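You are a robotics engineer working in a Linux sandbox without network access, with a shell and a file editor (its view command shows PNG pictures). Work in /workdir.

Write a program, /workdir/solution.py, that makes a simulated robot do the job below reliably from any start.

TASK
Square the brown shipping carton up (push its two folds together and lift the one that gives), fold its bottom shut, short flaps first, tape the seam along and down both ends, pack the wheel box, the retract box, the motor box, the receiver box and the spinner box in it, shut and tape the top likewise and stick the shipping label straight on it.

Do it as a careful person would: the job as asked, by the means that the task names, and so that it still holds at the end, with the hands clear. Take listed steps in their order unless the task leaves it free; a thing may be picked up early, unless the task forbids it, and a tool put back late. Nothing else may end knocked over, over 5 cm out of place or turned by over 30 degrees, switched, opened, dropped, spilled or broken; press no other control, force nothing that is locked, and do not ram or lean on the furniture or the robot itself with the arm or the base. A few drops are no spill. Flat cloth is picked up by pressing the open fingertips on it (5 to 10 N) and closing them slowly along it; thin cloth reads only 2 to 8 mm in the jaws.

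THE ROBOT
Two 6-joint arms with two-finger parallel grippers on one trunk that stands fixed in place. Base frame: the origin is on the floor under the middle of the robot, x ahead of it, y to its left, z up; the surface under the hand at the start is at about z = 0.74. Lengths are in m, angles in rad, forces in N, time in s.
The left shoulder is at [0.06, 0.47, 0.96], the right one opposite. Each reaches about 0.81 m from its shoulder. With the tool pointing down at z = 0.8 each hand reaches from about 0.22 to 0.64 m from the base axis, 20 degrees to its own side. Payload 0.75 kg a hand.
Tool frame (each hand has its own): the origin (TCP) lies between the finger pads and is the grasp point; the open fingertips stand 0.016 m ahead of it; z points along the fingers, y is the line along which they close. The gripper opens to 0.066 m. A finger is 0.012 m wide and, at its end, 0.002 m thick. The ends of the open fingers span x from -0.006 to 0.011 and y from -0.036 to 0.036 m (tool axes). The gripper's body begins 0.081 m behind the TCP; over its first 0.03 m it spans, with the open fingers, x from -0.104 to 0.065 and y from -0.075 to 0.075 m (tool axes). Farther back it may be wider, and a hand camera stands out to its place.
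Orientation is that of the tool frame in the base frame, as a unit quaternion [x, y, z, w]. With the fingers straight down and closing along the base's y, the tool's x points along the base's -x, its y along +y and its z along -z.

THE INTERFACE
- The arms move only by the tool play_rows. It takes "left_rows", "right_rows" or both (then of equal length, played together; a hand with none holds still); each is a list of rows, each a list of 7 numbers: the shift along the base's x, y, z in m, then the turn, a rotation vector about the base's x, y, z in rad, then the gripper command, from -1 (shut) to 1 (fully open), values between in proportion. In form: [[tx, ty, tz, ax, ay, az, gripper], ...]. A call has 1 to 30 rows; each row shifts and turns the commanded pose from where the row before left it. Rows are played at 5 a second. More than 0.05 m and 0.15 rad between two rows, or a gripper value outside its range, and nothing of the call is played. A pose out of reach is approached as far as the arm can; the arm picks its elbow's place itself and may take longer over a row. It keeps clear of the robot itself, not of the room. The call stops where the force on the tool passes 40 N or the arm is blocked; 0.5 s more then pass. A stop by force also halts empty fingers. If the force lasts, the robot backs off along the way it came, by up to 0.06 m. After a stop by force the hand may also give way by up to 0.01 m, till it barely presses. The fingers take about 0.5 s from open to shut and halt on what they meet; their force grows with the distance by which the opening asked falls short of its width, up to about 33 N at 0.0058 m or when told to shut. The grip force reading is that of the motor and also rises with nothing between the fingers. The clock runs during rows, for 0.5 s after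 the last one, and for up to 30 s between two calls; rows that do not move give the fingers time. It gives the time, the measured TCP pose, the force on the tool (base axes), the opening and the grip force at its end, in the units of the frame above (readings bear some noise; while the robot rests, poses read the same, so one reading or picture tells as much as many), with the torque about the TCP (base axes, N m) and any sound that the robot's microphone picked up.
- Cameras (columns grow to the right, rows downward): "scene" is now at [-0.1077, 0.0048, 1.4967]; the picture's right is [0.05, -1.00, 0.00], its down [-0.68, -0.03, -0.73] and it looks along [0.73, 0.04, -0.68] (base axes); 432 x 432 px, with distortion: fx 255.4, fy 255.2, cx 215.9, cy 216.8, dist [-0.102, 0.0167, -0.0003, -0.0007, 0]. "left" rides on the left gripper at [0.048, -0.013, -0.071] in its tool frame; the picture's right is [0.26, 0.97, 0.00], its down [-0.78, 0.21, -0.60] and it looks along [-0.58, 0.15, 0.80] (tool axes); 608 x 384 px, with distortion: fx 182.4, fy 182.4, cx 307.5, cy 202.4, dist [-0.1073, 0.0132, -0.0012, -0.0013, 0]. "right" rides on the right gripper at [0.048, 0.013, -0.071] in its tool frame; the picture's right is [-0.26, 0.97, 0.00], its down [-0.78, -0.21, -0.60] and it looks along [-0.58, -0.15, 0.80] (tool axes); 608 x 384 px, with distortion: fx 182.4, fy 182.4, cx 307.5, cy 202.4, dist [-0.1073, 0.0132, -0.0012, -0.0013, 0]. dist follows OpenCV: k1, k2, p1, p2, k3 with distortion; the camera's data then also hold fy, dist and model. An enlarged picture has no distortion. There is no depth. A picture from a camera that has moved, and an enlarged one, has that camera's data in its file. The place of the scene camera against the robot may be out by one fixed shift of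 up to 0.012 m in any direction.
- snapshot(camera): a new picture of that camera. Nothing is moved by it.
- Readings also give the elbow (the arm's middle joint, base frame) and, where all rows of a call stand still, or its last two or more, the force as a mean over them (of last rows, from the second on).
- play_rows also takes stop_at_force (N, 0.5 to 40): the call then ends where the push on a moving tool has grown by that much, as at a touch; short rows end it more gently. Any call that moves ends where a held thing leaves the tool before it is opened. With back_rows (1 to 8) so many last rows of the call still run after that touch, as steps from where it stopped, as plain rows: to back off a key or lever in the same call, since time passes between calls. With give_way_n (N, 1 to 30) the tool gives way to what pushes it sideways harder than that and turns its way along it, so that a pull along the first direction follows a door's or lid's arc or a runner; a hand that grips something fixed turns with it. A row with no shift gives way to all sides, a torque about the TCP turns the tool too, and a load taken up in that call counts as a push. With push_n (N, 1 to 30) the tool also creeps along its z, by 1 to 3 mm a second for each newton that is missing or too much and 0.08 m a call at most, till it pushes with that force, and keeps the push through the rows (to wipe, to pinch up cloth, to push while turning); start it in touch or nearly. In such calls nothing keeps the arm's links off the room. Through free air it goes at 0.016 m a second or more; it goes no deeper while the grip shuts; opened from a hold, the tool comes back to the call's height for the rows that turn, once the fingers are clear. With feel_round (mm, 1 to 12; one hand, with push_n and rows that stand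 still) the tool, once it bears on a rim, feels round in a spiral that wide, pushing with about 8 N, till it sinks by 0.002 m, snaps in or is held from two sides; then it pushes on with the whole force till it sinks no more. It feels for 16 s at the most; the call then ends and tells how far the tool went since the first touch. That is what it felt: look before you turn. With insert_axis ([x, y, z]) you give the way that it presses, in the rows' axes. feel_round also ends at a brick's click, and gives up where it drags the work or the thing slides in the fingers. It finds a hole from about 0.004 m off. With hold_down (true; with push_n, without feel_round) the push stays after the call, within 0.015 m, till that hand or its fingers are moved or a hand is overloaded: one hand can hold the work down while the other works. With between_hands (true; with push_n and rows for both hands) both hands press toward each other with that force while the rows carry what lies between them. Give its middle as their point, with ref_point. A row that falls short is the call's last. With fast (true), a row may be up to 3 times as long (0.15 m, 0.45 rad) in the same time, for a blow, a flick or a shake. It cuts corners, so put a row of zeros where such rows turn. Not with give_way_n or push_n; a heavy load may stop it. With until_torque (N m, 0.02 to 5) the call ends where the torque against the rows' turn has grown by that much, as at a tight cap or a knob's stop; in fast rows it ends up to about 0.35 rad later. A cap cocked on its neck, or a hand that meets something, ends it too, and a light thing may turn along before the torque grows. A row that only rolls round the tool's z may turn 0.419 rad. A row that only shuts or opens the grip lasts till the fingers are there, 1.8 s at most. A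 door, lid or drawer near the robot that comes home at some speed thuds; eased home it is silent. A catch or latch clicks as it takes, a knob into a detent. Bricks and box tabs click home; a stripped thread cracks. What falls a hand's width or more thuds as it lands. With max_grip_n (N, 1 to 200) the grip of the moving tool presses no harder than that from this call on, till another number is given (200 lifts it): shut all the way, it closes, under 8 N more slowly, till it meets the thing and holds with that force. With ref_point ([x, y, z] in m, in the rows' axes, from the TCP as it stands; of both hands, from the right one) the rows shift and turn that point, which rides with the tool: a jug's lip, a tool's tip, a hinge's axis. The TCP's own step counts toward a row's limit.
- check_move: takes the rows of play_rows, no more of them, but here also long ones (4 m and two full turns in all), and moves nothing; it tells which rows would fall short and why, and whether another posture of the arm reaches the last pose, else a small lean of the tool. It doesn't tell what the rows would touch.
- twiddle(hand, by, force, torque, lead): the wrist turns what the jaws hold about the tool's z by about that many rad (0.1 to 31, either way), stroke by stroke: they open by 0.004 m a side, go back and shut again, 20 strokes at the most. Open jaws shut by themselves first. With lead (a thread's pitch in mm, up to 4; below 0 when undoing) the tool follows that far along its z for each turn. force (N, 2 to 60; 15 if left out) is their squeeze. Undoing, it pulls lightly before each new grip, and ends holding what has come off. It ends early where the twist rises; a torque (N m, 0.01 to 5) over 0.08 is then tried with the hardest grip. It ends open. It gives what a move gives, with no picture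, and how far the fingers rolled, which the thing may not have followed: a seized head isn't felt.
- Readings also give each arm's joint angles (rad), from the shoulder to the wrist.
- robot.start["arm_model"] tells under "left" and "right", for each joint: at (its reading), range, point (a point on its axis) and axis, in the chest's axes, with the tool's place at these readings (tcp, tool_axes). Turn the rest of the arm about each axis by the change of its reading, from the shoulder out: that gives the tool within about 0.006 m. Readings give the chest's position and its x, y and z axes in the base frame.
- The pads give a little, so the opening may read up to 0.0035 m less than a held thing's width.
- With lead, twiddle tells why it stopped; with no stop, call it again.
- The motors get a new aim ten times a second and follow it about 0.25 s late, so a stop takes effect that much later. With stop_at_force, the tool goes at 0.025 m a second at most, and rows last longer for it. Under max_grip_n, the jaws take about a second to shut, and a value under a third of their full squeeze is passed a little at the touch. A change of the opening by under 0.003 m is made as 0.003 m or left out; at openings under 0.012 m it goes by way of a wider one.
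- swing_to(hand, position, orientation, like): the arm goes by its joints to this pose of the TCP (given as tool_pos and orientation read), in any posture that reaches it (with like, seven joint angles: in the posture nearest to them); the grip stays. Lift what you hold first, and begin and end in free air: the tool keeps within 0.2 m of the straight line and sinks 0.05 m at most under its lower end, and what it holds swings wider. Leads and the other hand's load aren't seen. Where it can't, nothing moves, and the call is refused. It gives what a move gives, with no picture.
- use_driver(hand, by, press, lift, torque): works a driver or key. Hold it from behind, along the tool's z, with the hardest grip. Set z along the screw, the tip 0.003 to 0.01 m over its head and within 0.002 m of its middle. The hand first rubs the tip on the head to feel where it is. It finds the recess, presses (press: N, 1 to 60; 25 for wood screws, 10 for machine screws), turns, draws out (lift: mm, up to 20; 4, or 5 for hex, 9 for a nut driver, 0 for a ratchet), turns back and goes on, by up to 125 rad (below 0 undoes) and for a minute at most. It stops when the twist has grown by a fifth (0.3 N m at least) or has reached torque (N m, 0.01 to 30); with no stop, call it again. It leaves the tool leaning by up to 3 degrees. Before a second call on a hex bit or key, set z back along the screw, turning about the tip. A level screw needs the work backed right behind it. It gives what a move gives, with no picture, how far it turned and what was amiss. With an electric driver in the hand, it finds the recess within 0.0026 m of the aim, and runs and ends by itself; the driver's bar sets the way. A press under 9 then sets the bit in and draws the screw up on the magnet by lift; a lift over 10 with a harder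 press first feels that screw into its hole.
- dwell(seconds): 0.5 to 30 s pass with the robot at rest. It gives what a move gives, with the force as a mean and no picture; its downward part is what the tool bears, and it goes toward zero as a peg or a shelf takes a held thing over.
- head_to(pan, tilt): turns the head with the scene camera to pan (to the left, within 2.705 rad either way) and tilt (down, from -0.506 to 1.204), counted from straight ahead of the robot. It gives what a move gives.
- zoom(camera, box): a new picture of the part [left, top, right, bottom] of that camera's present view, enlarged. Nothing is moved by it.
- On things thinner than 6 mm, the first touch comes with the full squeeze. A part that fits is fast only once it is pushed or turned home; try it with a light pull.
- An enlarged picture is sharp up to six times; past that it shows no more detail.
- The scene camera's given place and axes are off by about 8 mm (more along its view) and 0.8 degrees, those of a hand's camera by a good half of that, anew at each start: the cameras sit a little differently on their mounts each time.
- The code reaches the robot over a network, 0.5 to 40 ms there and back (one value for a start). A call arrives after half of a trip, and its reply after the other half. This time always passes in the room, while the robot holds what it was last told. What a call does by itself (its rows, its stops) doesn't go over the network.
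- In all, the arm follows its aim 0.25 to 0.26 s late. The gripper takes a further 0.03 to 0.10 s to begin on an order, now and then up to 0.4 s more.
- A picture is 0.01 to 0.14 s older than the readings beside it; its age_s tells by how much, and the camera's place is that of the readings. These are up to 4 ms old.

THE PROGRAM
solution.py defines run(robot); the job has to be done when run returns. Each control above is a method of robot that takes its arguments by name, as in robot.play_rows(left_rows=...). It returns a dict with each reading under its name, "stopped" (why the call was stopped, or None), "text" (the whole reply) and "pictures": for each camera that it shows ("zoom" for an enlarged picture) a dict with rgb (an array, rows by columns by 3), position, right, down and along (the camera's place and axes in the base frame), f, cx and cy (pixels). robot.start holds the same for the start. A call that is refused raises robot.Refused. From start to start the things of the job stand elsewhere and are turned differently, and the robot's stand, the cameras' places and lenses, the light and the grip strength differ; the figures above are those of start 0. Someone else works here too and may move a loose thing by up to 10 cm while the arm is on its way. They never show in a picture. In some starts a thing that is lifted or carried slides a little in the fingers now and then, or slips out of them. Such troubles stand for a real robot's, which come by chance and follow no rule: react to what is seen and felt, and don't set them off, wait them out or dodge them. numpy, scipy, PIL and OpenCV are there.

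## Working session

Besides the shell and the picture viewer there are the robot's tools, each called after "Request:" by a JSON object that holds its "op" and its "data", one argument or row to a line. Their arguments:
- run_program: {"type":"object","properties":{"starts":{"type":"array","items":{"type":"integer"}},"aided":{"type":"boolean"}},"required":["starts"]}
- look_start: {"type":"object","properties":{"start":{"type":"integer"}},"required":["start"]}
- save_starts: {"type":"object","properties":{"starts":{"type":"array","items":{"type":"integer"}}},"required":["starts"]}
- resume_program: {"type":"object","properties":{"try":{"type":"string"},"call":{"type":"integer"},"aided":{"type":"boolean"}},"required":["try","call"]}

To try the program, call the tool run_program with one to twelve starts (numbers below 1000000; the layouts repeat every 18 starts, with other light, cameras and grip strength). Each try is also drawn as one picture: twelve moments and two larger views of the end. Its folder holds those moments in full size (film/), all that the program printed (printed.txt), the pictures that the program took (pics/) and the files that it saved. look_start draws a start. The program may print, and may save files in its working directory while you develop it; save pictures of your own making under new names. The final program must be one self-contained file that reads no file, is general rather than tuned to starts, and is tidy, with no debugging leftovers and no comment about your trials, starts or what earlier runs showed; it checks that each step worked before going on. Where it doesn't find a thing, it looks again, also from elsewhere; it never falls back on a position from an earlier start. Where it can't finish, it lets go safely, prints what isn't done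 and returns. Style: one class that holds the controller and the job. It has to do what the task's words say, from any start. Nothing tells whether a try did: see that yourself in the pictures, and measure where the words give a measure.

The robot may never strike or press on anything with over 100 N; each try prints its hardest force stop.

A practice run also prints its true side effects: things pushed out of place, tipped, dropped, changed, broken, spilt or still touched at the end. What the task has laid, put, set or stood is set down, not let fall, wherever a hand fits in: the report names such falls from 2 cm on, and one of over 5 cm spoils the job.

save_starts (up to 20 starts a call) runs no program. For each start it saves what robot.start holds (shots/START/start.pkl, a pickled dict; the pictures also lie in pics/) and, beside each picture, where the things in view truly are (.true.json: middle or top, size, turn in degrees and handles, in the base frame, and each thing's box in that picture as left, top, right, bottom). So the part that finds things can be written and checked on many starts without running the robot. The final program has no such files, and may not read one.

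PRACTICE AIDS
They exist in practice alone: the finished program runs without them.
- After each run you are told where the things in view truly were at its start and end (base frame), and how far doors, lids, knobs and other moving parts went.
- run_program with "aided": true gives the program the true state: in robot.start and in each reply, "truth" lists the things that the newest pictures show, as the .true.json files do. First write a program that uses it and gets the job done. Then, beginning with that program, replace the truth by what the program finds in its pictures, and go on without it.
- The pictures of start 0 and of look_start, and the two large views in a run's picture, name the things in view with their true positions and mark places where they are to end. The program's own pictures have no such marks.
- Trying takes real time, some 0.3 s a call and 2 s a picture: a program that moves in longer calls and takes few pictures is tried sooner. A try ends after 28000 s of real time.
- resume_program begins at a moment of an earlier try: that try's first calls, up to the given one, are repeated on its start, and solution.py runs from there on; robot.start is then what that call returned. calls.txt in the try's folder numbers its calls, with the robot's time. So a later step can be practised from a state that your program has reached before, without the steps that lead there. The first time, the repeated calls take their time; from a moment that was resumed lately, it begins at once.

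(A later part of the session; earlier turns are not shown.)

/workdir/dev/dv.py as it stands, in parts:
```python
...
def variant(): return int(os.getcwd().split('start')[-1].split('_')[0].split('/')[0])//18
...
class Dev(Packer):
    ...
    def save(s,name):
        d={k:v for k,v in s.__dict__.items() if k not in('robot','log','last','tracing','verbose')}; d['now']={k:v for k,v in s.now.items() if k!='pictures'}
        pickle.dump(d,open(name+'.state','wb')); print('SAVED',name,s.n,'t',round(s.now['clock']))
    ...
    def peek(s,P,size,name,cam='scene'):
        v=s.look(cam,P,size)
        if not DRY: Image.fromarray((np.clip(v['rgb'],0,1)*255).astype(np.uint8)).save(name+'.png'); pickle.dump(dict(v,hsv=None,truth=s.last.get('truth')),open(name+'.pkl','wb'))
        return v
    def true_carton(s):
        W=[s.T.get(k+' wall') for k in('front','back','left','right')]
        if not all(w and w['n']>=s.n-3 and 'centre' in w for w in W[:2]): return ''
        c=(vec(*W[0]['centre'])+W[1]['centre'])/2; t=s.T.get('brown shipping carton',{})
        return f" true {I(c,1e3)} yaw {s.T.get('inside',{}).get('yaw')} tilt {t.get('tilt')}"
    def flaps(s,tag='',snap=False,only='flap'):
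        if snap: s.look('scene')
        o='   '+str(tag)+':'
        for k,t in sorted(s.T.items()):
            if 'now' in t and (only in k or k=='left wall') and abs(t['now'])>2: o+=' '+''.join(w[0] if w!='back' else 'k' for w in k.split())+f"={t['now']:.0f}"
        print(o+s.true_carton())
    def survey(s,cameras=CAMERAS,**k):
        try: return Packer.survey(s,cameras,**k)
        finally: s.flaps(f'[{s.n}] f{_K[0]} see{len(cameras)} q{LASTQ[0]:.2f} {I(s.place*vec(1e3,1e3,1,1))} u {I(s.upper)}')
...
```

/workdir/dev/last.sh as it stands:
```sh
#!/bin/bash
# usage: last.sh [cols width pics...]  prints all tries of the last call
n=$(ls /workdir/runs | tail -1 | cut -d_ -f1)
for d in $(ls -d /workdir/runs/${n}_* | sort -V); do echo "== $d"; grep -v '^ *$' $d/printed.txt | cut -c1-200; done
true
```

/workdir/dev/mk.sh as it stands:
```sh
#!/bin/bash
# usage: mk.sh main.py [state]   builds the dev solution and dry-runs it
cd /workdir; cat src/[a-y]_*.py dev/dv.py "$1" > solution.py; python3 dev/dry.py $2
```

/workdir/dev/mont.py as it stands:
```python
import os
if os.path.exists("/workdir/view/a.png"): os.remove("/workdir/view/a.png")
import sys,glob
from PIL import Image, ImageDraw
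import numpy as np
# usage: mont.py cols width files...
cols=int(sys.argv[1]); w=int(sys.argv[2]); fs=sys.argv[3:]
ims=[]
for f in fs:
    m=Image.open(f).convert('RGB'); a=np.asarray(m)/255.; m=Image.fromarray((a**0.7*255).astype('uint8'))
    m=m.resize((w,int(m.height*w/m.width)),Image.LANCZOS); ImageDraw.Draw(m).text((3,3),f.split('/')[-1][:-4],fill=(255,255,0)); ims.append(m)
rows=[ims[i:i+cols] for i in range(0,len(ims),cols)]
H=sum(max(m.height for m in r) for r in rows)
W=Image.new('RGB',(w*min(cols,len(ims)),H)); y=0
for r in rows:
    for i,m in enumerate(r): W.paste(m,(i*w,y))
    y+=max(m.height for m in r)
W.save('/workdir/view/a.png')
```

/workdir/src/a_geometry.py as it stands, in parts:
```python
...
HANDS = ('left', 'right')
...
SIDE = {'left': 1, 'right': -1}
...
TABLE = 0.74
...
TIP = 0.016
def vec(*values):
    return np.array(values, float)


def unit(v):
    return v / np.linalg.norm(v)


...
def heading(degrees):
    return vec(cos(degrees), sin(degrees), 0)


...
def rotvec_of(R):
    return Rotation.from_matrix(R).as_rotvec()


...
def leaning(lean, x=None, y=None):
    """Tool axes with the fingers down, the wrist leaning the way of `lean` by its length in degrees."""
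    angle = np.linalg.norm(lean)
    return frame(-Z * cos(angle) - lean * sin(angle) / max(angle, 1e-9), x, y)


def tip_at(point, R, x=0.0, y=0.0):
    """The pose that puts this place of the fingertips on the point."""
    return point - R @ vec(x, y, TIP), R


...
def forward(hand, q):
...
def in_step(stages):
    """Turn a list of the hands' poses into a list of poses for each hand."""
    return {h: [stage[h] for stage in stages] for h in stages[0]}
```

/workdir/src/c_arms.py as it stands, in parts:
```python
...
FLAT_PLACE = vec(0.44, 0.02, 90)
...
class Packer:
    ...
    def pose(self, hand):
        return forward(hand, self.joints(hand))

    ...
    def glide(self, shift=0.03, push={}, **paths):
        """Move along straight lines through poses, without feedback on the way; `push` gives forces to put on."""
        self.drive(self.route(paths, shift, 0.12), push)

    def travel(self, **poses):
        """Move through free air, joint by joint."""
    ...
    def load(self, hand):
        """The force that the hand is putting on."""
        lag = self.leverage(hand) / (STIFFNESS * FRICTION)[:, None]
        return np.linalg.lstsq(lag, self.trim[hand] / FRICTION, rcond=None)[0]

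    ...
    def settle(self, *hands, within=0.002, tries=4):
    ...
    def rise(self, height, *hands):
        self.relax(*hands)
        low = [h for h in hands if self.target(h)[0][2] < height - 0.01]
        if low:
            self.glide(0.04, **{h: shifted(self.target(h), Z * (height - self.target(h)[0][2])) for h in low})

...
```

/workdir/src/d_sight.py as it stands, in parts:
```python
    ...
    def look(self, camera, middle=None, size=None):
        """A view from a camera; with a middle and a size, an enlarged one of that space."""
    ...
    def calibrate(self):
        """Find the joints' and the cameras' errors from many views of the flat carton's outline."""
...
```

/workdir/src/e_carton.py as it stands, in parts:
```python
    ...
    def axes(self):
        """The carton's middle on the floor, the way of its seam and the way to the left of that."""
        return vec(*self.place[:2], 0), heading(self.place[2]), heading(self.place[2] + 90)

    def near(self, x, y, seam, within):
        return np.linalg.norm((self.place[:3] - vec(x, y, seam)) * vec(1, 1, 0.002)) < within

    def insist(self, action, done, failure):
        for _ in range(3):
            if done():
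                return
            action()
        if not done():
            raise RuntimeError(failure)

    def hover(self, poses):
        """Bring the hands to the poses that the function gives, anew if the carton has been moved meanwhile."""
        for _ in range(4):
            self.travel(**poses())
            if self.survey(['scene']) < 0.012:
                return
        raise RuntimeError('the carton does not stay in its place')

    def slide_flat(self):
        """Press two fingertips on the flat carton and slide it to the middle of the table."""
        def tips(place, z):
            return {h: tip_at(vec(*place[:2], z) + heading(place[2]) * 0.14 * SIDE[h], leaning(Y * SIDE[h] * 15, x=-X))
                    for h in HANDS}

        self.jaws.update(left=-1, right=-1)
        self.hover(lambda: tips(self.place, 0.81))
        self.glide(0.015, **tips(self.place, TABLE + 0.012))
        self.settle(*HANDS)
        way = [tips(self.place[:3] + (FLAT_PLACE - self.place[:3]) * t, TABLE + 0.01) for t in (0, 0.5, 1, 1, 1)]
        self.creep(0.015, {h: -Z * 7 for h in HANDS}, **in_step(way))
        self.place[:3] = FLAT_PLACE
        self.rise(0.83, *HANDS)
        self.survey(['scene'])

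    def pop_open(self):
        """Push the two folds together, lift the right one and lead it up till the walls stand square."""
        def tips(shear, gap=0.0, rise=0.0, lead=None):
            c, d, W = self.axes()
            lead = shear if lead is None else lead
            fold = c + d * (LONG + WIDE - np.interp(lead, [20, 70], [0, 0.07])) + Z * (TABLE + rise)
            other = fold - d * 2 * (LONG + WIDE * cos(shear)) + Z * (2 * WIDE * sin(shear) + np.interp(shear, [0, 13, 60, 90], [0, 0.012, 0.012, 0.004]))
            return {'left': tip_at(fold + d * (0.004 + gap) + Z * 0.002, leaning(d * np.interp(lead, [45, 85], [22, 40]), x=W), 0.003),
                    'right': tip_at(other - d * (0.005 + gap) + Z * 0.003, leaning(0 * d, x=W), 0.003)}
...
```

Request:
{"op": "run_program", "data": {
  "starts": [0,1,5],
  "aided": true
}}

```text
start 0: the program ran to its end; ended at 68 s after 74 calls; force stops 1, the hardest at 41 N; side effects: spares carton right is still touched; spares carton left is still touched; spares carton back is still touched; tape gun is still touched; spares carton does not stay where it was left; picture: runs/038_start0/film.png
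truly, at the start (base frame, m): wheel box middle [0.574, -0.255, 0.755], turned 174.0 degrees; brown shipping carton inside top [0.382, 0.096, 0.828], turned -59.0 degrees; retract box middle [0.674, -0.387, 0.756], turned 120.0 degrees; motor box middle [0.35, -0.248, 0.76], turned -6.0 degrees; receiver box middle [0.406, -0.356, 0.752], turned 38.0 degrees; spinner box middle [0.512, -0.379, 0.761], turned -54.0 degrees; shipping label middle [0.515, 0.472, 0.815], turned -88.0 degrees; brown shipping carton left wall middle [0.402, 0.149, 0.749], turned to 2.0 degrees (shut 90.0, open 0.0); brown shipping carton left bottom flap middle [0.325, 0.102, 0.749], turned to 0.0 degrees (shut 90.0, open 0.0); brown shipping carton left top flap middle [0.479, 0.195, 0.749], turned to 0.0 degrees (shut 90.0, open 0.0); brown shipping carton front bottom flap middle [0.339, 0.07, 0.742], turned to 0.0 degrees (shut 90.0, open 0.0); brown shipping carton front top flap middle [0.501, 0.167, 0.742], turned to 0.0 degrees (shut 90.0, open 0.0); red tape gun middle [0.454, 0.33, 0.769], turned 0.0 degrees; brown shipping carton back bottom flap middle [0.427, -0.076, 0.752], turned to 0.0 degrees (shut 90.0, open 0.0); brown shipping carton back wall middle [0.507, -0.027, 0.752], turned to 178.0 degrees (shut 90.0, open 0.0); brown shipping carton back top flap middle [0.588, 0.021, 0.752], turned to 0.0 degrees (shut 90.0, open 0.0)
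truly, at the end (base frame, m): brown shipping carton middle [0.463, 0.083, 0.793], turned -90.0 degrees; wheel box middle [0.574, -0.255, 0.755], turned 174.0 degrees; brown shipping carton inside top [0.426, 0.115, 0.878], turned -90.0 degrees; retract box middle [0.674, -0.387, 0.756], turned 120.0 degrees; motor box middle [0.35, -0.248, 0.76], turned -6.0 degrees; receiver box middle [0.406, -0.356, 0.752], turned 38.0 degrees; spinner box middle [0.512, -0.379, 0.761], turned -54.0 degrees; shipping label middle [0.515, 0.472, 0.815], turned -88.0 degrees; brown shipping carton left wall middle [0.463, 0.119, 0.788], turned to 2.1 degrees (shut 90.0, open 0.0); brown shipping carton right wall middle [0.463, -0.108, 0.868], turned to 2.1 degrees (shut 90.0, open 0.0); brown shipping carton left bottom flap middle [0.374, 0.121, 0.795], turned to 0.0 degrees (shut 90.0, open 0.0); red tape gun middle [0.464, 0.325, 0.769], turned 0.0 degrees; brown shipping carton back wall middle [0.463, -0.072, 0.862], turned to 177.9 degrees (shut 90.0, open 0.0); brown shipping carton right bottom flap middle [0.373, -0.105, 0.875], turned to 0.1 degrees (shut 90.0, open 0.0); brown shipping carton left top flap middle [0.553, 0.116, 0.78], turned to 0.0 degrees (shut 90.0, open 0.0); brown shipping carton front bottom flap middle [0.369, 0.086, 0.801], turned to 0.1 degrees (shut 90.0, open 0.0)
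truly, parts that move: brown shipping carton left wall turns from 90 (shut) to 0 (open) degrees: 2 at the start, 2 to 2.2 on the way, 2.1 at the end; brown shipping carton left bottom flap turns from 90 (shut) to 0 (open) degrees: 0 at the start, 0 to 0 on the way, 0 at the end; brown shipping carton left top flap turns from 90 (shut) to 0 (open) degrees: 0 at the start, 0 to 0 on the way, 0 at the end; brown shipping carton front bottom flap turns from 90 (shut) to 0 (open) degrees: 0 at the start, 0 to 0.1 on the way, 0.1 at the end; brown shipping carton front top flap turns from 90 (shut) to 0 (open) degrees: 0 at the start, -0.1 to 0.1 on the way, 0.1 at the end; brown shipping carton back bottom flap turns from 90 (shut) to 0 (open) degrees: 0 at the start, 0 to 0 on the way, 0 at the end; brown shipping carton back wall turns from 90 (shut) to 0 (open) degrees: 178 at the start, 177.9 to 178 on the way, 177.9 at the end; brown shipping carton back top flap turns from 90 (shut) to 0 (open) degrees: 0 at the start, 0 to 0 on the way, 0 at the end

start 1: the program ran to its end; ended at 39 s after 40 calls; force stops 1, the hardest at 44 N; side effects: spares carton back is still touched; picture: runs/038_start1/film.png
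truly, at the start (base frame, m): wheel box middle [0.37, -0.4, 0.755], turned -113.0 degrees; brown shipping carton inside top [0.287, 0.048, 0.828], turned -81.0 degrees; retract box middle [0.528, -0.247, 0.756], turned 24.0 degrees; motor box middle [0.321, -0.295, 0.76], turned 160.0 degrees; receiver box middle [0.419, -0.266, 0.752], turned 126.0 degrees; spinner box middle [0.481, -0.39, 0.761], turned -28.0 degrees; shipping label middle [0.458, 0.476, 0.815], turned -93.0 degrees; brown shipping carton back wall middle [0.356, -0.113, 0.752], turned to 178.0 degrees (shut 90.0, open 0.0); brown shipping carton left wall middle [0.326, 0.09, 0.749], turned to 2.0 degrees (shut 90.0, open 0.0); brown shipping carton back bottom flap middle [0.264, -0.127, 0.752], turned to 0.0 degrees (shut 90.0, open 0.0); brown shipping carton left top flap middle [0.414, 0.103, 0.749], turned to 0.0 degrees (shut 90.0, open 0.0); brown shipping carton back top flap middle [0.449, -0.099, 0.752], turned to 0.0 degrees (shut 90.0, open 0.0); brown shipping carton left bottom flap middle [0.237, 0.076, 0.749], turned to 0.0 degrees (shut 90.0, open 0.0); brown shipping carton front top flap middle [0.424, 0.069, 0.742], turned to 0.0 degrees (shut 90.0, open 0.0); brown shipping carton front bottom flap middle [0.238, 0.041, 0.742], turned to 0.0 degrees (shut 90.0, open 0.0); red tape gun middle [0.467, 0.309, 0.769], turned 3.0 degrees
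truly, at the end (base frame, m): brown shipping carton middle [0.332, 0.055, 0.742], turned -80.0 degrees; wheel box middle [0.37, -0.4, 0.755], turned -113.0 degrees; brown shipping carton inside top [0.288, 0.048, 0.828], turned -80.0 degrees; retract box middle [0.528, -0.247, 0.756], turned 24.0 degrees; motor box middle [0.321, -0.295, 0.76], turned 160.0 degrees; receiver box middle [0.419, -0.266, 0.752], turned 126.0 degrees; spinner box middle [0.481, -0.39, 0.761], turned -28.0 degrees; shipping label middle [0.458, 0.476, 0.815], turned -93.0 degrees; brown shipping carton left wall middle [0.326, 0.09, 0.749], turned to 2.0 degrees (shut 90.0, open 0.0); brown shipping carton back wall middle [0.36, -0.112, 0.752], turned to 178.0 degrees (shut 90.0, open 0.0); brown shipping carton left top flap middle [0.414, 0.105, 0.749], turned to 0.0 degrees (shut 90.0, open 0.0); brown shipping carton left bottom flap middle [0.237, 0.075, 0.749], turned to 0.0 degrees (shut 90.0, open 0.0); brown shipping carton back bottom flap middle [0.268, -0.128, 0.752], turned to 0.0 degrees (shut 90.0, open 0.0); brown shipping carton front top flap middle [0.424, 0.071, 0.742], turned to 0.1 degrees (shut 90.0, open 0.0); brown shipping carton back top flap middle [0.453, -0.096, 0.752], turned to 0.0 degrees (shut 90.0, open 0.0); brown shipping carton front bottom flap middle [0.239, 0.04, 0.742], turned to 0.1 degrees (shut 90.0, open 0.0)
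truly, parts that move: brown shipping carton back wall turns from 90 (shut) to 0 (open) degrees: 178 at the start, 178 to 178 on the way, 178 at the end; brown shipping carton left wall turns from 90 (shut) to 0 (open) degrees: 2 at the start, 2 to 2 on the way, 2 at the end; brown shipping carton back bottom flap turns from 90 (shut) to 0 (open) degrees: 0 at the start, 0 to 0 on the way, 0 at the end; brown shipping carton left top flap turns from 90 (shut) to 0 (open) degrees: 0 at the start, 0 to 0 on the way, 0 at the end; brown shipping carton back top flap turns from 90 (shut) to 0 (open) degrees: 0 at the start, 0 to 0 on the way, 0 at the end; brown shipping carton left bottom flap turns from 90 (shut) to 0 (open) degrees: 0 at the start, 0 to 0 on the way, 0 at the end; brown shipping carton front top flap turns from 90 (shut) to 0 (open) degrees: 0 at the start, 0 to 0.1 on the way, 0.1 at the end; brown shipping carton front bottom flap turns from 90 (shut) to 0 (open) degrees: 0 at the start, 0 to 0.1 on the way, 0.1 at the end

start 5: the program ran to its end; ended at 106 s after 93 calls; force stops 0; side effects: none; picture: runs/038_start5/film.png
truly, at the start (base frame, m): wheel box middle [0.549, -0.226, 0.755], turned 5.0 degrees; brown shipping carton inside top [0.39, 0.105, 0.828], turned -90.0 degrees; retract box middle [0.455, -0.412, 0.756], turned -5.0 degrees; motor box middle [0.296, -0.28, 0.76], turned 18.0 degrees; receiver box middle [0.636, -0.187, 0.752], turned 76.0 degrees; spinner box middle [0.356, -0.363, 0.761], turned -173.0 degrees; shipping label middle [0.52, 0.465, 0.815], turned -90.0 degrees; brown shipping carton left wall middle [0.435, 0.14, 0.749], turned to 2.0 degrees (shut 90.0, open 0.0); brown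 shipping carton left bottom flap middle [0.345, 0.14, 0.749], turned to 0.0 degrees (shut 90.0, open 0.0); brown shipping carton front bottom flap middle [0.341, 0.105, 0.742], turned to 0.0 degrees (shut 90.0, open 0.0); brown shipping carton left top flap middle [0.525, 0.14, 0.749], turned to 0.0 degrees (shut 90.0, open 0.0); red tape gun middle [0.454, 0.33, 0.769], turned 0.0 degrees; brown shipping carton back bottom flap middle [0.341, -0.065, 0.752], turned to 0.0 degrees (shut 90.0, open 0.0); brown shipping carton back wall middle [0.435, -0.065, 0.752], turned to 178.0 degrees (shut 90.0, open 0.0); brown shipping carton back top flap middle [0.529, -0.065, 0.752], turned to 0.0 degrees (shut 90.0, open 0.0); label feeder middle [0.546, 0.465, 0.777], turned -90.0 degrees
truly, at the end (base frame, m): brown shipping carton middle [0.305, 0.024, 0.876], turned -91.0 degrees; wheel box middle [0.548, -0.227, 0.755], turned 5.0 degrees; brown shipping carton inside top [0.392, 0.023, 0.921], turned -91.0 degrees; retract box middle [0.455, -0.412, 0.756], turned -5.0 degrees; motor box middle [0.296, -0.28, 0.76], turned 18.0 degrees; receiver box middle [0.636, -0.187, 0.752], turned 76.0 degrees; spinner box middle [0.356, -0.363, 0.761], turned -173.0 degrees; shipping label middle [0.52, 0.465, 0.815], turned -90.0 degrees; brown shipping carton left bottom flap middle [0.393, 0.144, 0.966], turned to -1.3 degrees (shut 90.0, open 0.0); brown shipping carton right bottom flap middle [0.391, -0.101, 0.966], turned to -0.4 degrees (shut 90.0, open 0.0); brown shipping carton left wall middle [0.393, 0.143, 0.876], turned to 88.3 degrees (shut 90.0, open 0.0); red tape gun middle [0.456, 0.345, 0.769], turned -4.0 degrees; brown shipping carton right wall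 middle [0.391, -0.101, 0.876], turned to 88.3 degrees (shut 90.0, open 0.0); brown shipping carton front bottom flap middle [0.305, 0.024, 0.97], turned to 0.1 degrees (shut 90.0, open 0.0); brown shipping carton left top flap middle [0.393, 0.143, 0.787], turned to -1.1 degrees (shut 90.0, open 0.0); label feeder middle [0.546, 0.465, 0.777], turned -90.0 degrees
truly, parts that move: brown shipping carton left wall turns from 90 (shut) to 0 (open) degrees: 2 at the start, 2 to 94.1 on the way, 88.3 at the end; brown shipping carton left bottom flap turns from 90 (shut) to 0 (open) degrees: 0 at the start, -1.3 to 0 on the way, -1.3 at the end; brown shipping carton front bottom flap turns from 90 (shut) to 0 (open) degrees: 0 at the start, 0 to 0.1 on the way, 0.1 at the end; brown shipping carton left top flap turns from 90 (shut) to 0 (open) degrees: 0 at the start, -1.2 to 0 on the way, -1.1 at the end; brown shipping carton back bottom flap turns from 90 (shut) to 0 (open) degrees: 0 at the start, -12.1 to 0 on the way, -1.3 at the end; brown shipping carton back wall turns from 90 (shut) to 0 (open) degrees: 178 at the start, 85.9 to 178 on the way, 91.7 at the end; brown shipping carton back top flap turns from 90 (shut) to 0 (open) degrees: 0 at the start, -1.5 to 0 on the way, -0.5 at the end; brown shipping carton right bottom flap turns from 90 (shut) to 0 (open) degrees: -0 at the start, -0.4 to 0.5 on the way, -0.4 at the end
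```

```bash
cd /workdir; bash dev/last.sh; python3 dev/mont.py 3 480 runs/038_start0/film/*1[012]*; ls runs/038_start0/film
```

```text
== /workdir/runs/038_start0
   [4] f1 see1 q0.94 459,50,121,1 u 1,-0,0,-0:
   [32] f2 see1 q0.97 460,50,121,0 u 2,-0,0,-0:
calib 0.92 463,47,121,0 | -7,9,-8,12,18,8 | -5,-1,6,26,15,-33 | 3,1,5,4,4,-13 
SAVED calibrated 33 t 27
   [35] f6 see1 q0.95 463,47,121,0 u 1,-0,-1,-0:
   [53] f7 see1 q0.98 437,23,90,0 u 2,0,-1,-0:
SAVED slid 53 t 48
   [55] f8 see1 q0.99 437,23,90,1 u 3,0,-1,-0:
  <74 play_rows> stopped in row 3 (left hand): the force on the tool passed its limit at 41 N (the readings are from after the stop); the commanded pose is now the measured one
~~~~~~~^^^^^^^^^^^^^^^^^^^^^^^^^^^^^^^^^^^^^^
  File "solution.py", line 431, in glide
    self.drive(self.route(paths, shift, 0.12), push)
    ~~~~~~~~~~^^^^^^^^^^^^^^^^^^^^^^^^^^^^^^^^^^^^^^
  File "solution.py", line 414, in drive
    raise RuntimeError(f'a move was cut short ({reply["stopped"]})')
RuntimeError: a move was cut short (stopped in row 3 (left hand): the force on the tool passed its limit at 41 N (the readings are from after the stop); the commanded pose is now the measured one)
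== /workdir/runs/038_start1
   [4] f1 see1 q0.98 346,-30,99,2 u 0,0,-0,-0:
   [32] f2 see1 q0.97 346,-30,99,2 u 0,0,-0,-0:
calib 0.93 344,-31,98,2 | 9,9,-11,-12,-9,-32 | -3,-6,10,-13,-3,-49 | -1,0,1,4,2,-9 
SAVED calibrated 33 t 26
   [35] f6 see1 q0.97 344,-31,98,2 u 0,0,0,0:
  <40 play_rows> stopped in row 1 (right hand): the force on the tool passed its limit at 44 N (the readings are from after the stop); the commanded pose is now the measured one
^^^^^^^^^^^^^^^^^^^^^^^^^^^^^^^^^^^^^^^^^^^^^^
  File "solution.py", line 477, in creep
    self.drive({h: [q] for h, q in zip(route, qs)})
    ~~~~~~~~~~^^^^^^^^^^^^^^^^^^^^^^^^^^^^^^^^^^^^^
  File "solution.py", line 414, in drive
    raise RuntimeError(f'a move was cut short ({reply["stopped"]})')
RuntimeError: a move was cut short (stopped in row 1 (right hand): the force on the tool passed its limit at 44 N (the readings are from after the stop); the commanded pose is now the measured one)
== /workdir/runs/038_start5
   [4] f1 see1 q0.94 428,24,89,1 u 1,0,1,-1:
   [32] f2 see1 q0.96 428,24,89,1 u 1,1,1,-2:
calib 0.92 433,23,90,1 | -3,6,-5,-10,26,30 | -12,7,-12,45,27,-74 | 9,-2,10,-4,9,7 
SAVED calibrated 33 t 26
SAVED slid 33 t 26
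   [35] f6 see1 q0.99 433,23,90,1 u 2,1,1,-3:
   [61] f7 see3 q0.86 437,-36,90,24 u 2,1,2,-2: lw=25
SAVED open 61 t 61
   [63] f8 see1 q0.98 436,-36,90,24 u 2,2,2,-2: lw=25
  <64 play_rows> right hand OOR: row 5 (row 5: the arm would meet the robot's body; short by 0.009 m and 0.0 rad)
  <65 play_rows> right hand OOR: row 1 (row 1: the arm would meet the robot's body; short by 0.008 m and 0.035 rad)
  <66 play_rows> right hand OOR: row 1 (row 1: the arm would meet the robot's body; short by 0.006 m and 0.035 rad)
   [79] f9 see3 q0.91 359,-11,85,32 u 0,2,4,-2: lw=32
SAVED stands 79 t 84
   [81] f10 see1 q0.99 360,-11,86,32 u 0,2,4,-1: lw=32
   [93] f11 see3 q0.88 391,25,89,89 u 0,1,0,-0: lw=88
SAVED square 93 t 106
00_0s.png
01_4s.png
02_11s.png
03_17s.png
04_27s.png
05_34s.png
06_45s.png
07_51s.png
08_56s.png
09_61s.png
10_67s.png
11_68s.png
```

```bash
cd /workdir; cat > dev/lg.py <<'E'
exec(open('/workdir/src/a_geometry.py').read())
import pickle,sys,glob
run,a,b=sys.argv[1],int(sys.argv[2]),int(sys.argv[3])
bias=pickle.load(open(sorted(glob.glob(f'/workdir/runs/{sys.argv[4] if len(sys.argv)>4 else run}/*.state'))[0],'rb'))['bias']
I=lambda v,k=1:','.join(f'{x*k:.0f}' for x in v)
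for n,aim,goal,r in pickle.load(open(f'/workdir/runs/{run}/log2.pkl','rb')):
    if a<=n<=b:
        o=str(n)
        for h in HANDS:
            p,R=forward(h,np.delete(r[h+'_joint angles'],2)+bias[h]); g,G=forward(h,goal[h]); tip=p+R[:,2]*TIP
            o+=f" | {h[0]} {I(tip,1e3)} e {I(tip-g-G[:,2]*TIP,1e3)} r {I(np.degrees(rotvec_of(R@G.T)))} F {I(r[h+'_contact_force'])}"
        print(o)
E
python3 dev/lg.py 038_start0 60 73; echo; python3 dev/lg.py 038_start5 40 56; echo;  python3 dev/lg.py 038_start1 36 40; echo; python3 dev/lg.py 038_start0 36 52 | sed -n '1~2p'; python3 -c "
import pickle;d=pickle.load(open('/workdir/runs/038_start5/square.state','rb'));print({k:(v['n'],list(v)) for k,v in d['T'].items() if 'wall' in k})"
```

```text
60 | l 441,244,756 e -0,0,-1 r 0,-0,-0 F -3,0,0 | r 442,-197,760 e 4,2,2 r 0,-1,0 F 5,3,-1
61 | l 443,237,742 e 2,1,-0 r -0,-0,0 F -6,2,2 | r 438,-189,742 e -1,2,-1 r -0,0,0 F -6,-5,2
62 | l 441,235,741 e 0,-1,-1 r 0,-0,-0 F 2,-1,-2 | r 440,-188,743 e 2,4,-0 r 0,-0,-0 F 5,4,-3
63 | l 440,235,741 e -1,-1,-1 r 0,0,-0 F -0,1,-0 | r 438,-190,742 e -0,1,-1 r -0,-0,0 F 7,7,-5
64 | l 442,235,742 e 1,-0,0 r -0,-0,-0 F 1,-1,1 | r 439,-193,742 e 0,-2,-1 r 0,0,-0 F 6,4,-5
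65 | l 440,237,740 e -1,1,-2 r 0,0,0 F 5,-1,-2 | r 439,-192,743 e 0,-0,0 r -0,-0,-0 F 6,4,-5
66 | l 433,229,740 e -8,-2,-2 r -0,1,-1 F 3,5,-2 | r 434,-184,743 e -4,3,-0 r 0,-0,1 F -5,-10,9
67 | l 434,229,740 e -7,-3,-2 r -0,1,-1 F 3,5,-2 | r 433,-183,775 e -5,2,-7 r -0,0,1 F 0,-6,-6
68 | l 434,229,741 e -7,-3,-1 r -0,1,-1 F -0,20,-1 | r 436,-182,777 e -3,2,-9 r 0,-0,1 F 2,-20,-4
69 | l 434,229,740 e -7,-3,-2 r -0,1,-1 F 1,18,1 | r 441,-177,807 e 2,-0,-6 r 0,-1,1 F 1,-20,-4
70 | l 437,225,740 e -4,7,-2 r 0,1,-0 F -9,23,7 | r 439,-174,836 e 1,4,-4 r 0,-1,1 F 0,-15,-2
71 | l 442,215,740 e 2,12,-2 r 0,0,0 F -3,19,4 | r 442,-176,862 e 3,-1,-2 r 0,-1,0 F -0,-13,-0
72 | l 445,208,740 e 4,18,-2 r 1,0,1 F -8,21,9 | r 445,-177,884 e 7,-8,-1 r -0,-1,-0 F -2,-15,1
73 | l 454,199,748 e 13,23,6 r 1,-1,2 F -13,25,25 | r 453,-181,900 e 15,-23,-2 r -1,-1,-1 F -8,-26,6

40 | l 435,235,740 e -2,-1,-2 r -0,-0,-0 F -5,3,3 | r 435,-191,745 e -0,-1,2 r 0,-0,0 F -6,-5,2
41 | l 437,235,742 e 1,-1,0 r -0,0,-0 F -4,1,-1 | r 435,-192,742 e -1,-1,-1 r -0,0,-0 F -6,-5,3
42 | l 437,237,741 e 1,1,-1 r 0,-0,0 F 4,-2,-2 | r 436,-190,742 e 0,0,-1 r -0,0,0 F 4,2,-3
43 | l 435,235,741 e -1,-1,-1 r -0,0,-0 F -1,-1,-1 | r 435,-191,742 e -0,0,-1 r 0,-0,0 F 8,5,-4
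44 | l 435,235,741 e -1,-1,-1 r -0,0,-0 F -1,1,0 | r 435,-191,742 e -1,0,-1 r 0,0,0 F 0,0,-3
45 | l 432,229,741 e -5,-3,-1 r -0,0,-1 F 4,4,-1 | r 430,-183,742 e -5,3,-1 r 0,-0,1 F -5,-11,2
46 | l 432,229,741 e -5,-3,-1 r -0,0,-1 F 3,5,-4 | r 432,-181,777 e -4,3,-5 r 0,0,1 F 1,-5,-6
47 | l 432,229,741 e -5,-4,-1 r -0,0,-0 F 3,20,1 | r 434,-180,781 e -1,4,-4 r 0,-1,1 F 2,-20,-3
48 | l 430,228,741 e -7,-4,-1 r -0,1,-1 F 5,15,-3 | r 436,-165,815 e 0,12,2 r 1,-2,2 F 0,-14,1
49 | l 425,213,741 e -11,-6,-1 r -0,1,-1 F -5,16,1 | r 434,-162,843 e -2,16,3 r 2,-2,2 F 1,-11,2
50 | l 424,195,741 e -12,-9,-1 r -0,1,-1 F -5,10,1 | r 431,-159,865 e -5,16,0 r 1,-1,2 F 1,-6,-1
51 | l 422,178,741 e -15,-12,-1 r -0,1,-1 F -5,7,2 | r 428,-151,883 e -8,17,-2 r 1,-1,2 F 2,-3,-1
52 | l 422,163,742 e -14,-13,0 r -0,0,-1 F -3,4,2 | r 425,-141,900 e -10,17,-2 r 1,-0,2 F -8,-8,-1
53 | l 421,150,742 e -15,-12,0 r -1,1,-2 F 1,1,0 | r 428,-117,911 e -8,14,-4 r 1,-0,2 F -7,-9,-0
54 | l 427,158,741 e -10,-4,-1 r -1,2,-0 F 0,4,2 | r 432,-80,912 e -4,7,-5 r 0,0,1 F -8,-13,-1
55 | l 433,161,741 e -3,-1,-1 r -1,-0,-0 F 2,-0,-1 | r 432,-223,850 e -3,3,-3 r 0,0,0 F 8,6,-1
56 | l 428,188,756 e -8,-4,-1 r -0,1,-0 F 4,-4,-4 | r 434,-258,865 e -1,-2,-3 r -0,1,0 F 7,4,-3

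36 | l 321,110,754 e -4,2,2 r -0,-0,0 F -0,2,9 | r 360,-171,751 e -4,-1,-1 r 0,0,0 F -2,-4,10
37 | l 321,110,751 e -3,2,-1 r -0,0,0 F -7,8,12 | r 360,-171,753 e -4,-1,1 r 0,0,0 F -7,-7,16
38 | l 324,107,752 e -1,-0,-0 r 0,0,-0 F -7,8,12 | r 362,-171,753 e -2,-1,1 r -0,0,-0 F -10,-9,19
39 | l 324,107,751 e -1,-0,-1 r 1,0,0 F -8,9,11 | r 364,-170,753 e 1,0,1 r -0,-0,0 F -12,-12,20
40 | l 323,107,750 e -1,-0,0 r -0,0,0 F -0,-1,0 | r 366,-167,755 e 2,2,5 r 0,-1,0 F -0,-0,2

36 | l 390,170,752 e -2,2,0 r 0,0,0 F 1,0,3 | r 531,-73,749 e -3,-0,-3 r 0,0,0 F 1,-0,6
38 | l 389,168,751 e -2,1,-1 r 0,0,0 F -4,3,2 | r 532,-73,750 e -2,-0,-2 r -0,0,0 F 8,5,2
40 | l 391,168,752 e 0,-0,0 r 0,-0,0 F -2,2,0 | r 535,-73,756 e 2,0,4 r 0,-0,0 F -9,-8,0
42 | l 401,169,754 e 4,1,4 r -0,-1,1 F -2,4,7 | r 523,-83,748 e 0,-2,-2 r -0,0,-1 F 13,10,16
44 | l 407,171,747 e -1,3,-3 r 0,1,-0 F -2,3,9 | r 501,-94,750 e 1,0,0 r -0,-0,-0 F 13,9,12
46 | l 419,168,747 e -1,2,-3 r 1,1,-0 F -4,4,11 | r 478,-108,750 e 2,-2,-0 r 0,0,0 F 11,8,12
48 | l 435,163,747 e 2,1,-3 r 0,0,0 F -4,5,11 | r 455,-116,751 e 2,-1,1 r 0,-0,-0 F 12,6,10
50 | l 441,161,748 e 1,1,-2 r 0,0,1 F 8,-3,5 | r 440,-121,750 e -0,-1,-0 r 0,0,0 F 9,3,12
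52 | l 436,160,811 e -4,-0,-4 r 0,1,0 F 1,-0,-5 | r 436,-122,807 e -4,-2,-8 r -1,0,-0 F -0,0,-5
{'left wall': (93, ['name', 'centre', 'moves', 'axis', 'pivot', 'now', 'shut_open', 'n']), 'back wall': (89, ['name', 'centre', 'moves', 'axis', 'pivot', 'now', 'shut_open', 'n']), 'right wall': (93, ['name', 'centre', 'moves', 'axis', 'pivot', 'now', 'shut_open', 'n'])}
```

```bash
cd /workdir; python3 - <<'E'
s=open('src/e_carton.py').read()
old=s[s.index('    def slide_flat'):s.index('    def pop_open')]
s=s.replace(old,'''    def slide_flat(self):
        """Press two fingertips on the flat carton and slide it to the middle of the table, the tips trailing."""
        def spots(place):
            return {h: vec(*place[:2], TABLE + 0.01) + heading(place[2]) * 0.13 * SIDE[h] for h in HANDS}

        def ways():
            return {h: unit(spots(FLAT_PLACE)[h] - spots(self.place)[h]) for h in HANDS}

        def tips(place, rise):
            return {h: tip_at(p + Z * rise, leaning(ways()[h] * vec(15, 8, 0), x=-X)) for h, p in spots(place).items()}

        self.jaws.update(left=-1, right=-1)
        self.hover(lambda: tips(self.place, 0.06))
        self.glide(0.015, **tips(self.place, 0.008))
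        self.settle(*HANDS)
        self.glide(0.01, {h: -Z * 5 for h in HANDS}, **tips(self.place, 0))
        self.glide(0.008, {h: ways()[h] * 5 - Z * 5 for h in HANDS}, **tips(FLAT_PLACE, 0))
        self.rise(0.83, *HANDS)
        self.place[:3] = FLAT_PLACE
        self.survey(['scene'])

''')
open('src/e_carton.py','w').write(s)
s=open('dev/dv.py').read()
old=s[s.index('    def true_carton'):s.index('    def flaps')]
s=s.replace(old,'''    def true_carton(s):
        ok=lambda k:k in s.T and s.T[k]['n']>=s.n-2
        for a,b in(('front wall','back wall'),('left wall','right wall')):
            if ok(a) and ok(b): return f" true {I((vec(*s.T[a]['centre'])+s.T[b]['centre'])/2,1e3)} yaw {s.T.get('inside',{}).get('yaw',0)+180:.0f}"
        return f" in {I(s.T['inside']['top'],1e3)} yaw {s.T['inside']['yaw']+180:.0f}" if ok('inside') else ''
''')
open('dev/dv.py','w').write(s)
E
cat > dev/m2.py <<'E'
def main(robot,S):
    s=Dev(robot); S.append(s); V=variant()%3
    s.calibrate()
    s.insist(s.slide_flat, lambda: s.near(*FLAT_PLACE, 0.018), 'slide'); s.save('slid')
    c,d,W=s.axes(); ll,zl,lr,zr=((25,0.003,25,0.009),(22,0.0,0,0.003),(35,0.003,35,0.009))[V]
    def tips(gap=0,rise=0,up=0): return {'left':tip_at(c+d*(0.209+gap)+Z*(TABLE+zl+rise),leaning(d*ll,x=W),0.003),'right':tip_at(c-d*(0.209+gap)+Z*(TABLE+zr+rise+up),leaning(-d*lr,x=W),0.003)}
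    sq=lambda f:{h:-d*SIDE[h]*f for h in HANDS}
    s.jaws.update(left=-1,right=-1); s.travel(**tips(0.01,0.07)); s.look('scene'); s.glide(0.02,**tips(0.01,0.015)); s.settle(*HANDS); s.glide(0.008,**in_step([tips(0.01),tips(0.004)])); s.settle(*HANDS,within=0.001)
    def st(t):
        tp={h:s.pose(h)[0]+s.pose(h)[1][:,2]*TIP for h in HANDS}
        print(t,'shear',s.T.get('left wall',{}).get('now'),'z',I([tp[h][2] for h in HANDS],1e3),'L',round(np.linalg.norm(tp['left']-tp['right'])*1e3),'F',I([s.now[h+'_contact_force'][1] for h in HANDS]))
    for f,up in((5,0),(10,0),(15,0),(10,0.02),(15,0.02),(20,0.02),(20,0.04),(26,0.04),(20,0.06)):
        s.glide(0.01,sq(f),**tips(up=up)); st((f,up))
        if f==10 and up==0: s.peek(c-d*0.205+Z*0.75,0.1,'c'); s.look('scene')
E
bash dev/mk.sh dev/m2.py
```

```text
dry ok 67
```

Request:
{"op": "run_program", "data": {
  "starts": [0,19,36],
  "aided": true
}}

```text
start 0: the program ran to its end; ended at 61 s after 66 calls; force stops 0; side effects: none; picture: runs/039_start0/film.png
truly, at the start (base frame, m): wheel box middle [0.574, -0.255, 0.755], turned 174.0 degrees; brown shipping carton inside top [0.382, 0.096, 0.828], turned -59.0 degrees; retract box middle [0.674, -0.387, 0.756], turned 120.0 degrees; motor box middle [0.35, -0.248, 0.76], turned -6.0 degrees; receiver box middle [0.406, -0.356, 0.752], turned 38.0 degrees; spinner box middle [0.512, -0.379, 0.761], turned -54.0 degrees; shipping label middle [0.515, 0.472, 0.815], turned -88.0 degrees; brown shipping carton left wall middle [0.402, 0.149, 0.749], turned to 2.0 degrees (shut 90.0, open 0.0); brown shipping carton left bottom flap middle [0.325, 0.102, 0.749], turned to 0.0 degrees (shut 90.0, open 0.0); brown shipping carton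 left top flap middle [0.479, 0.195, 0.749], turned to 0.0 degrees (shut 90.0, open 0.0); brown shipping carton front bottom flap middle [0.339, 0.07, 0.742], turned to 0.0 degrees (shut 90.0, open 0.0); brown shipping carton front top flap middle [0.501, 0.167, 0.742], turned to 0.0 degrees (shut 90.0, open 0.0); red tape gun middle [0.454, 0.33, 0.769], turned 0.0 degrees; brown shipping carton back bottom flap middle [0.427, -0.076, 0.752], turned to 0.0 degrees (shut 90.0, open 0.0); brown shipping carton back wall middle [0.507, -0.027, 0.752], turned to 178.0 degrees (shut 90.0, open 0.0); brown shipping carton back top flap middle [0.588, 0.021, 0.752], turned to 0.0 degrees (shut 90.0, open 0.0)
truly, at the end (base frame, m): wheel box middle [0.574, -0.255, 0.755], turned 174.0 degrees; brown shipping carton inside top [0.392, 0.118, 0.828], turned -94.0 degrees; motor box middle [0.35, -0.248, 0.76], turned -6.0 degrees; receiver box middle [0.406, -0.356, 0.752], turned 38.0 degrees; spinner box middle [0.512, -0.379, 0.761], turned -54.0 degrees; shipping label middle [0.515, 0.472, 0.815], turned -88.0 degrees; brown shipping carton left wall middle [0.439, 0.15, 0.749], turned to 2.0 degrees (shut 90.0, open 0.0); brown shipping carton left bottom flap middle [0.349, 0.156, 0.749], turned to 0.0 degrees (shut 90.0, open 0.0); brown shipping carton front bottom flap middle [0.343, 0.121, 0.742], turned to 0.1 degrees (shut 90.0, open 0.0); brown shipping carton left top flap middle [0.529, 0.143, 0.748], turned to 0.3 degrees (shut 90.0, open 0.0); brown shipping carton back wall middle [0.425, -0.055, 0.752], turned to 178.0 degrees (shut 90.0, open 0.0); brown shipping carton front top flap middle [0.53, 0.108, 0.742], turned to 0.0 degrees (shut 90.0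, open 0.0); brown shipping carton back bottom flap middle [0.331, -0.048, 0.752], turned to 0.0 degrees (shut 90.0, open 0.0); red tape gun middle [0.44, 0.297, 0.769], turned 3.0 degrees; brown shipping carton back top flap middle [0.518, -0.061, 0.752], turned to 0.0 degrees (shut 90.0, open 0.0); label feeder middle [0.541, 0.473, 0.777], turned -88.0 degrees
truly, parts that move: brown shipping carton left wall turns from 90 (shut) to 0 (open) degrees: 2 at the start, 2 to 2 on the way, 2 at the end; brown shipping carton left bottom flap turns from 90 (shut) to 0 (open) degrees: 0 at the start, 0 to 0 on the way, 0 at the end; brown shipping carton left top flap turns from 90 (shut) to 0 (open) degrees: 0 at the start, 0 to 0.3 on the way, 0.3 at the end; brown shipping carton front bottom flap turns from 90 (shut) to 0 (open) degrees: 0 at the start, 0 to 0.1 on the way, 0.1 at the end; brown shipping carton front top flap turns from 90 (shut) to 0 (open) degrees: 0 at the start, 0 to 0 on the way, 0 at the end; brown shipping carton back bottom flap turns from 90 (shut) to 0 (open) degrees: 0 at the start, 0 to 0 on the way, 0 at the end; brown shipping carton back wall turns from 90 (shut) to 0 (open) degrees: 178 at the start, 178 to 178 on the way, 178 at the end; brown shipping carton back top flap turns from 90 (shut) to 0 (open) degrees: 0 at the start, 0 to 0 on the way, 0 at the end

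start 19: the program ran to its end; ended at 59 s after 63 calls; force stops 0; side effects: spares carton is still touched; picture: runs/039_start19/film.png
truly, at the start (base frame, m): wheel box middle [0.37, -0.4, 0.755], turned -113.0 degrees; brown shipping carton inside top [0.287, 0.048, 0.828], turned -81.0 degrees; retract box middle [0.528, -0.247, 0.756], turned 24.0 degrees; motor box middle [0.321, -0.295, 0.76], turned 160.0 degrees; receiver box middle [0.419, -0.266, 0.752], turned 126.0 degrees; spinner box middle [0.481, -0.389, 0.761], turned -28.0 degrees; shipping label middle [0.458, 0.476, 0.815], turned -93.0 degrees; brown shipping carton left bottom flap middle [0.237, 0.076, 0.749], turned to 0.0 degrees (shut 90.0, open 0.0); brown shipping carton left wall middle [0.325, 0.09, 0.749], turned to 2.0 degrees (shut 90.0, open 0.0); brown shipping carton front bottom flap middle [0.238, 0.041, 0.742], turned to 0.0 degrees (shut 90.0, open 0.0); brown shipping carton left top flap middle [0.414, 0.103, 0.749], turned to 0.0 degrees (shut 90.0, open 0.0); brown shipping carton front top flap middle [0.424, 0.069, 0.742], turned to 0.0 degrees (shut 90.0, open 0.0); brown shipping carton back wall middle [0.357, -0.113, 0.752], turned to 178.0 degrees (shut 90.0, open 0.0); brown shipping carton back bottom flap middle [0.264, -0.127, 0.752], turned to 0.0 degrees (shut 90.0, open 0.0); brown shipping carton back top flap middle [0.449, -0.099, 0.752], turned to 0.0 degrees (shut 90.0, open 0.0); red tape gun middle [0.467, 0.309, 0.769], turned 3.0 degrees
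truly, at the end (base frame, m): wheel box middle [0.37, -0.4, 0.755], turned -113.0 degrees; brown shipping carton inside top [0.395, 0.112, 0.828], turned -91.0 degrees; retract box middle [0.528, -0.247, 0.756], turned 24.0 degrees; motor box middle [0.321, -0.295, 0.76], turned 160.0 degrees; receiver box middle [0.419, -0.266, 0.752], turned 126.0 degrees; spinner box middle [0.481, -0.389, 0.761], turned -28.0 degrees; shipping label middle [0.458, 0.476, 0.815], turned -93.0 degrees; brown shipping carton left wall middle [0.44, 0.146, 0.749], turned to 2.0 degrees (shut 90.0, open 0.0); red tape gun middle [0.47, 0.312, 0.769], turned 3.0 degrees; brown shipping carton back wall middle [0.438, -0.059, 0.752], turned to 178.0 degrees (shut 90.0, open 0.0); brown shipping carton left bottom flap middle [0.351, 0.148, 0.749], turned to 0.0 degrees (shut 90.0, open 0.0); brown shipping carton left top flap middle [0.53, 0.145, 0.749], turned to 0.0 degrees (shut 90.0, open 0.0); brown shipping carton right bottom flap middle [0.347, -0.092, 0.745], turned to 0.0 degrees (shut 90.0, open 0.0); brown shipping carton back bottom flap middle [0.344, -0.057, 0.752], turned to 0.1 degrees (shut 90.0, open 0.0); brown shipping carton back top flap middle [0.532, -0.06, 0.752], turned to 0.1 degrees (shut 90.0, open 0.0); brown shipping carton front bottom flap middle [0.346, 0.113, 0.742], turned to 0.1 degrees (shut 90.0, open 0.0)
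truly, parts that move: brown shipping carton left bottom flap turns from 90 (shut) to 0 (open) degrees: 0 at the start, 0 to 0 on the way, 0 at the end; brown shipping carton left wall turns from 90 (shut) to 0 (open) degrees: 2 at the start, 2 to 3.5 on the way, 2 at the end; brown shipping carton front bottom flap turns from 90 (shut) to 0 (open) degrees: 0 at the start, 0 to 0.1 on the way, 0.1 at the end; brown shipping carton left top flap turns from 90 (shut) to 0 (open) degrees: 0 at the start, 0 to 0 on the way, 0 at the end; brown shipping carton front top flap turns from 90 (shut) to 0 (open) degrees: 0 at the start, 0 to 0 on the way, 0 at the end; brown shipping carton back wall turns from 90 (shut) to 0 (open) degrees: 178 at the start, 176.5 to 178 on the way, 178 at the end; brown shipping carton back bottom flap turns from 90 (shut) to 0 (open) degrees: 0 at the start, 0 to 0.1 on the way, 0.1 at the end; brown shipping carton back top flap turns from 90 (shut) to 0 (open) degrees: 0 at the start, 0 to 0.1 on the way, 0.1 at the end

start 36: the program ran to its end; ended at 50 s after 52 calls; force stops 1, the hardest at 40 N; side effects: none; picture: runs/039_start36/film.png
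truly, at the start (base frame, m): wheel box middle [0.574, -0.255, 0.755], turned 174.0 degrees; brown shipping carton inside top [0.382, 0.096, 0.828], turned -59.0 degrees; retract box middle [0.674, -0.387, 0.756], turned 120.0 degrees; motor box middle [0.35, -0.248, 0.76], turned -6.0 degrees; receiver box middle [0.406, -0.356, 0.752], turned 38.0 degrees; spinner box middle [0.512, -0.379, 0.761], turned -54.0 degrees; shipping label middle [0.515, 0.472, 0.815], turned -88.0 degrees; brown shipping carton back bottom flap middle [0.427, -0.076, 0.752], turned to 0.0 degrees (shut 90.0, open 0.0); brown shipping carton left bottom flap middle [0.325, 0.102, 0.749], turned to 0.0 degrees (shut 90.0, open 0.0); brown shipping carton front bottom flap middle [0.339, 0.07, 0.742], turned to 0.0 degrees (shut 90.0, open 0.0); brown shipping carton left wall middle [0.402, 0.149, 0.749], turned to 2.0 degrees (shut 90.0, open 0.0); brown shipping carton back wall middle [0.507, -0.027, 0.752], turned to 178.0 degrees (shut 90.0, open 0.0); brown shipping carton left top flap middle [0.479, 0.195, 0.749], turned to 0.0 degrees (shut 90.0, open 0.0); brown shipping carton front top flap middle [0.501, 0.167, 0.742], turned to 0.0 degrees (shut 90.0, open 0.0); brown shipping carton back top flap middle [0.588, 0.021, 0.752], turned to 0.0 degrees (shut 90.0, open 0.0); red tape gun middle [0.454, 0.33, 0.769], turned 0.0 degrees
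truly, at the end (base frame, m): brown shipping carton middle [0.446, 0.105, 0.742], turned -93.0 degrees; wheel box middle [0.574, -0.255, 0.755], turned 174.0 degrees; brown shipping carton inside top [0.401, 0.107, 0.828], turned -93.0 degrees; retract box middle [0.674, -0.387, 0.756], turned 120.0 degrees; motor box middle [0.35, -0.248, 0.76], turned -6.0 degrees; receiver box middle [0.406, -0.356, 0.752], turned 38.0 degrees; spinner box middle [0.512, -0.379, 0.761], turned -54.0 degrees; shipping label middle [0.515, 0.472, 0.815], turned -88.0 degrees; red tape gun middle [0.462, 0.328, 0.769], turned -1.0 degrees; brown shipping carton right wall middle [0.436, -0.1, 0.745], turned to 2.0 degrees (shut 90.0, open 0.0); brown shipping carton left wall middle [0.448, 0.14, 0.749], turned to 2.0 degrees (shut 90.0, open 0.0); brown shipping carton left top flap middle [0.538, 0.136, 0.749], turned to 0.0 degrees (shut 90.0, open 0.0); brown shipping carton right bottom flap middle [0.346, -0.095, 0.745], turned to 0.0 degrees (shut 90.0, open 0.0); brown shipping carton back wall middle [0.437, -0.065, 0.752], turned to 178.0 degrees (shut 90.0, open 0.0); brown shipping carton left bottom flap middle [0.358, 0.145, 0.749], turned to 0.0 degrees (shut 90.0, open 0.0); brown shipping carton front top flap middle [0.54, 0.1, 0.742], turned to 0.0 degrees (shut 90.0, open 0.0)
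truly, parts that move: brown shipping carton back bottom flap turns from 90 (shut) to 0 (open) degrees: 0 at the start, 0 to 0 on the way, 0 at the end; brown shipping carton left bottom flap turns from 90 (shut) to 0 (open) degrees: 0 at the start, 0 to 0 on the way, 0 at the end; brown shipping carton front bottom flap turns from 90 (shut) to 0 (open) degrees: 0 at the start, 0 to 0.1 on the way, 0.1 at the end; brown shipping carton left wall turns from 90 (shut) to 0 (open) degrees: 2 at the start, 2 to 2 on the way, 2 at the end; brown shipping carton back wall turns from 90 (shut) to 0 (open) degrees: 178 at the start, 178 to 178 on the way, 178 at the end; brown shipping carton left top flap turns from 90 (shut) to 0 (open) degrees: 0 at the start, 0 to 0 on the way, 0 at the end; brown shipping carton front top flap turns from 90 (shut) to 0 (open) degrees: 0 at the start, 0 to 0 on the way, 0 at the end; brown shipping carton back top flap turns from 90 (shut) to 0 (open) degrees: 0 at the start, 0 to 0 on the way, 0 at the end
```

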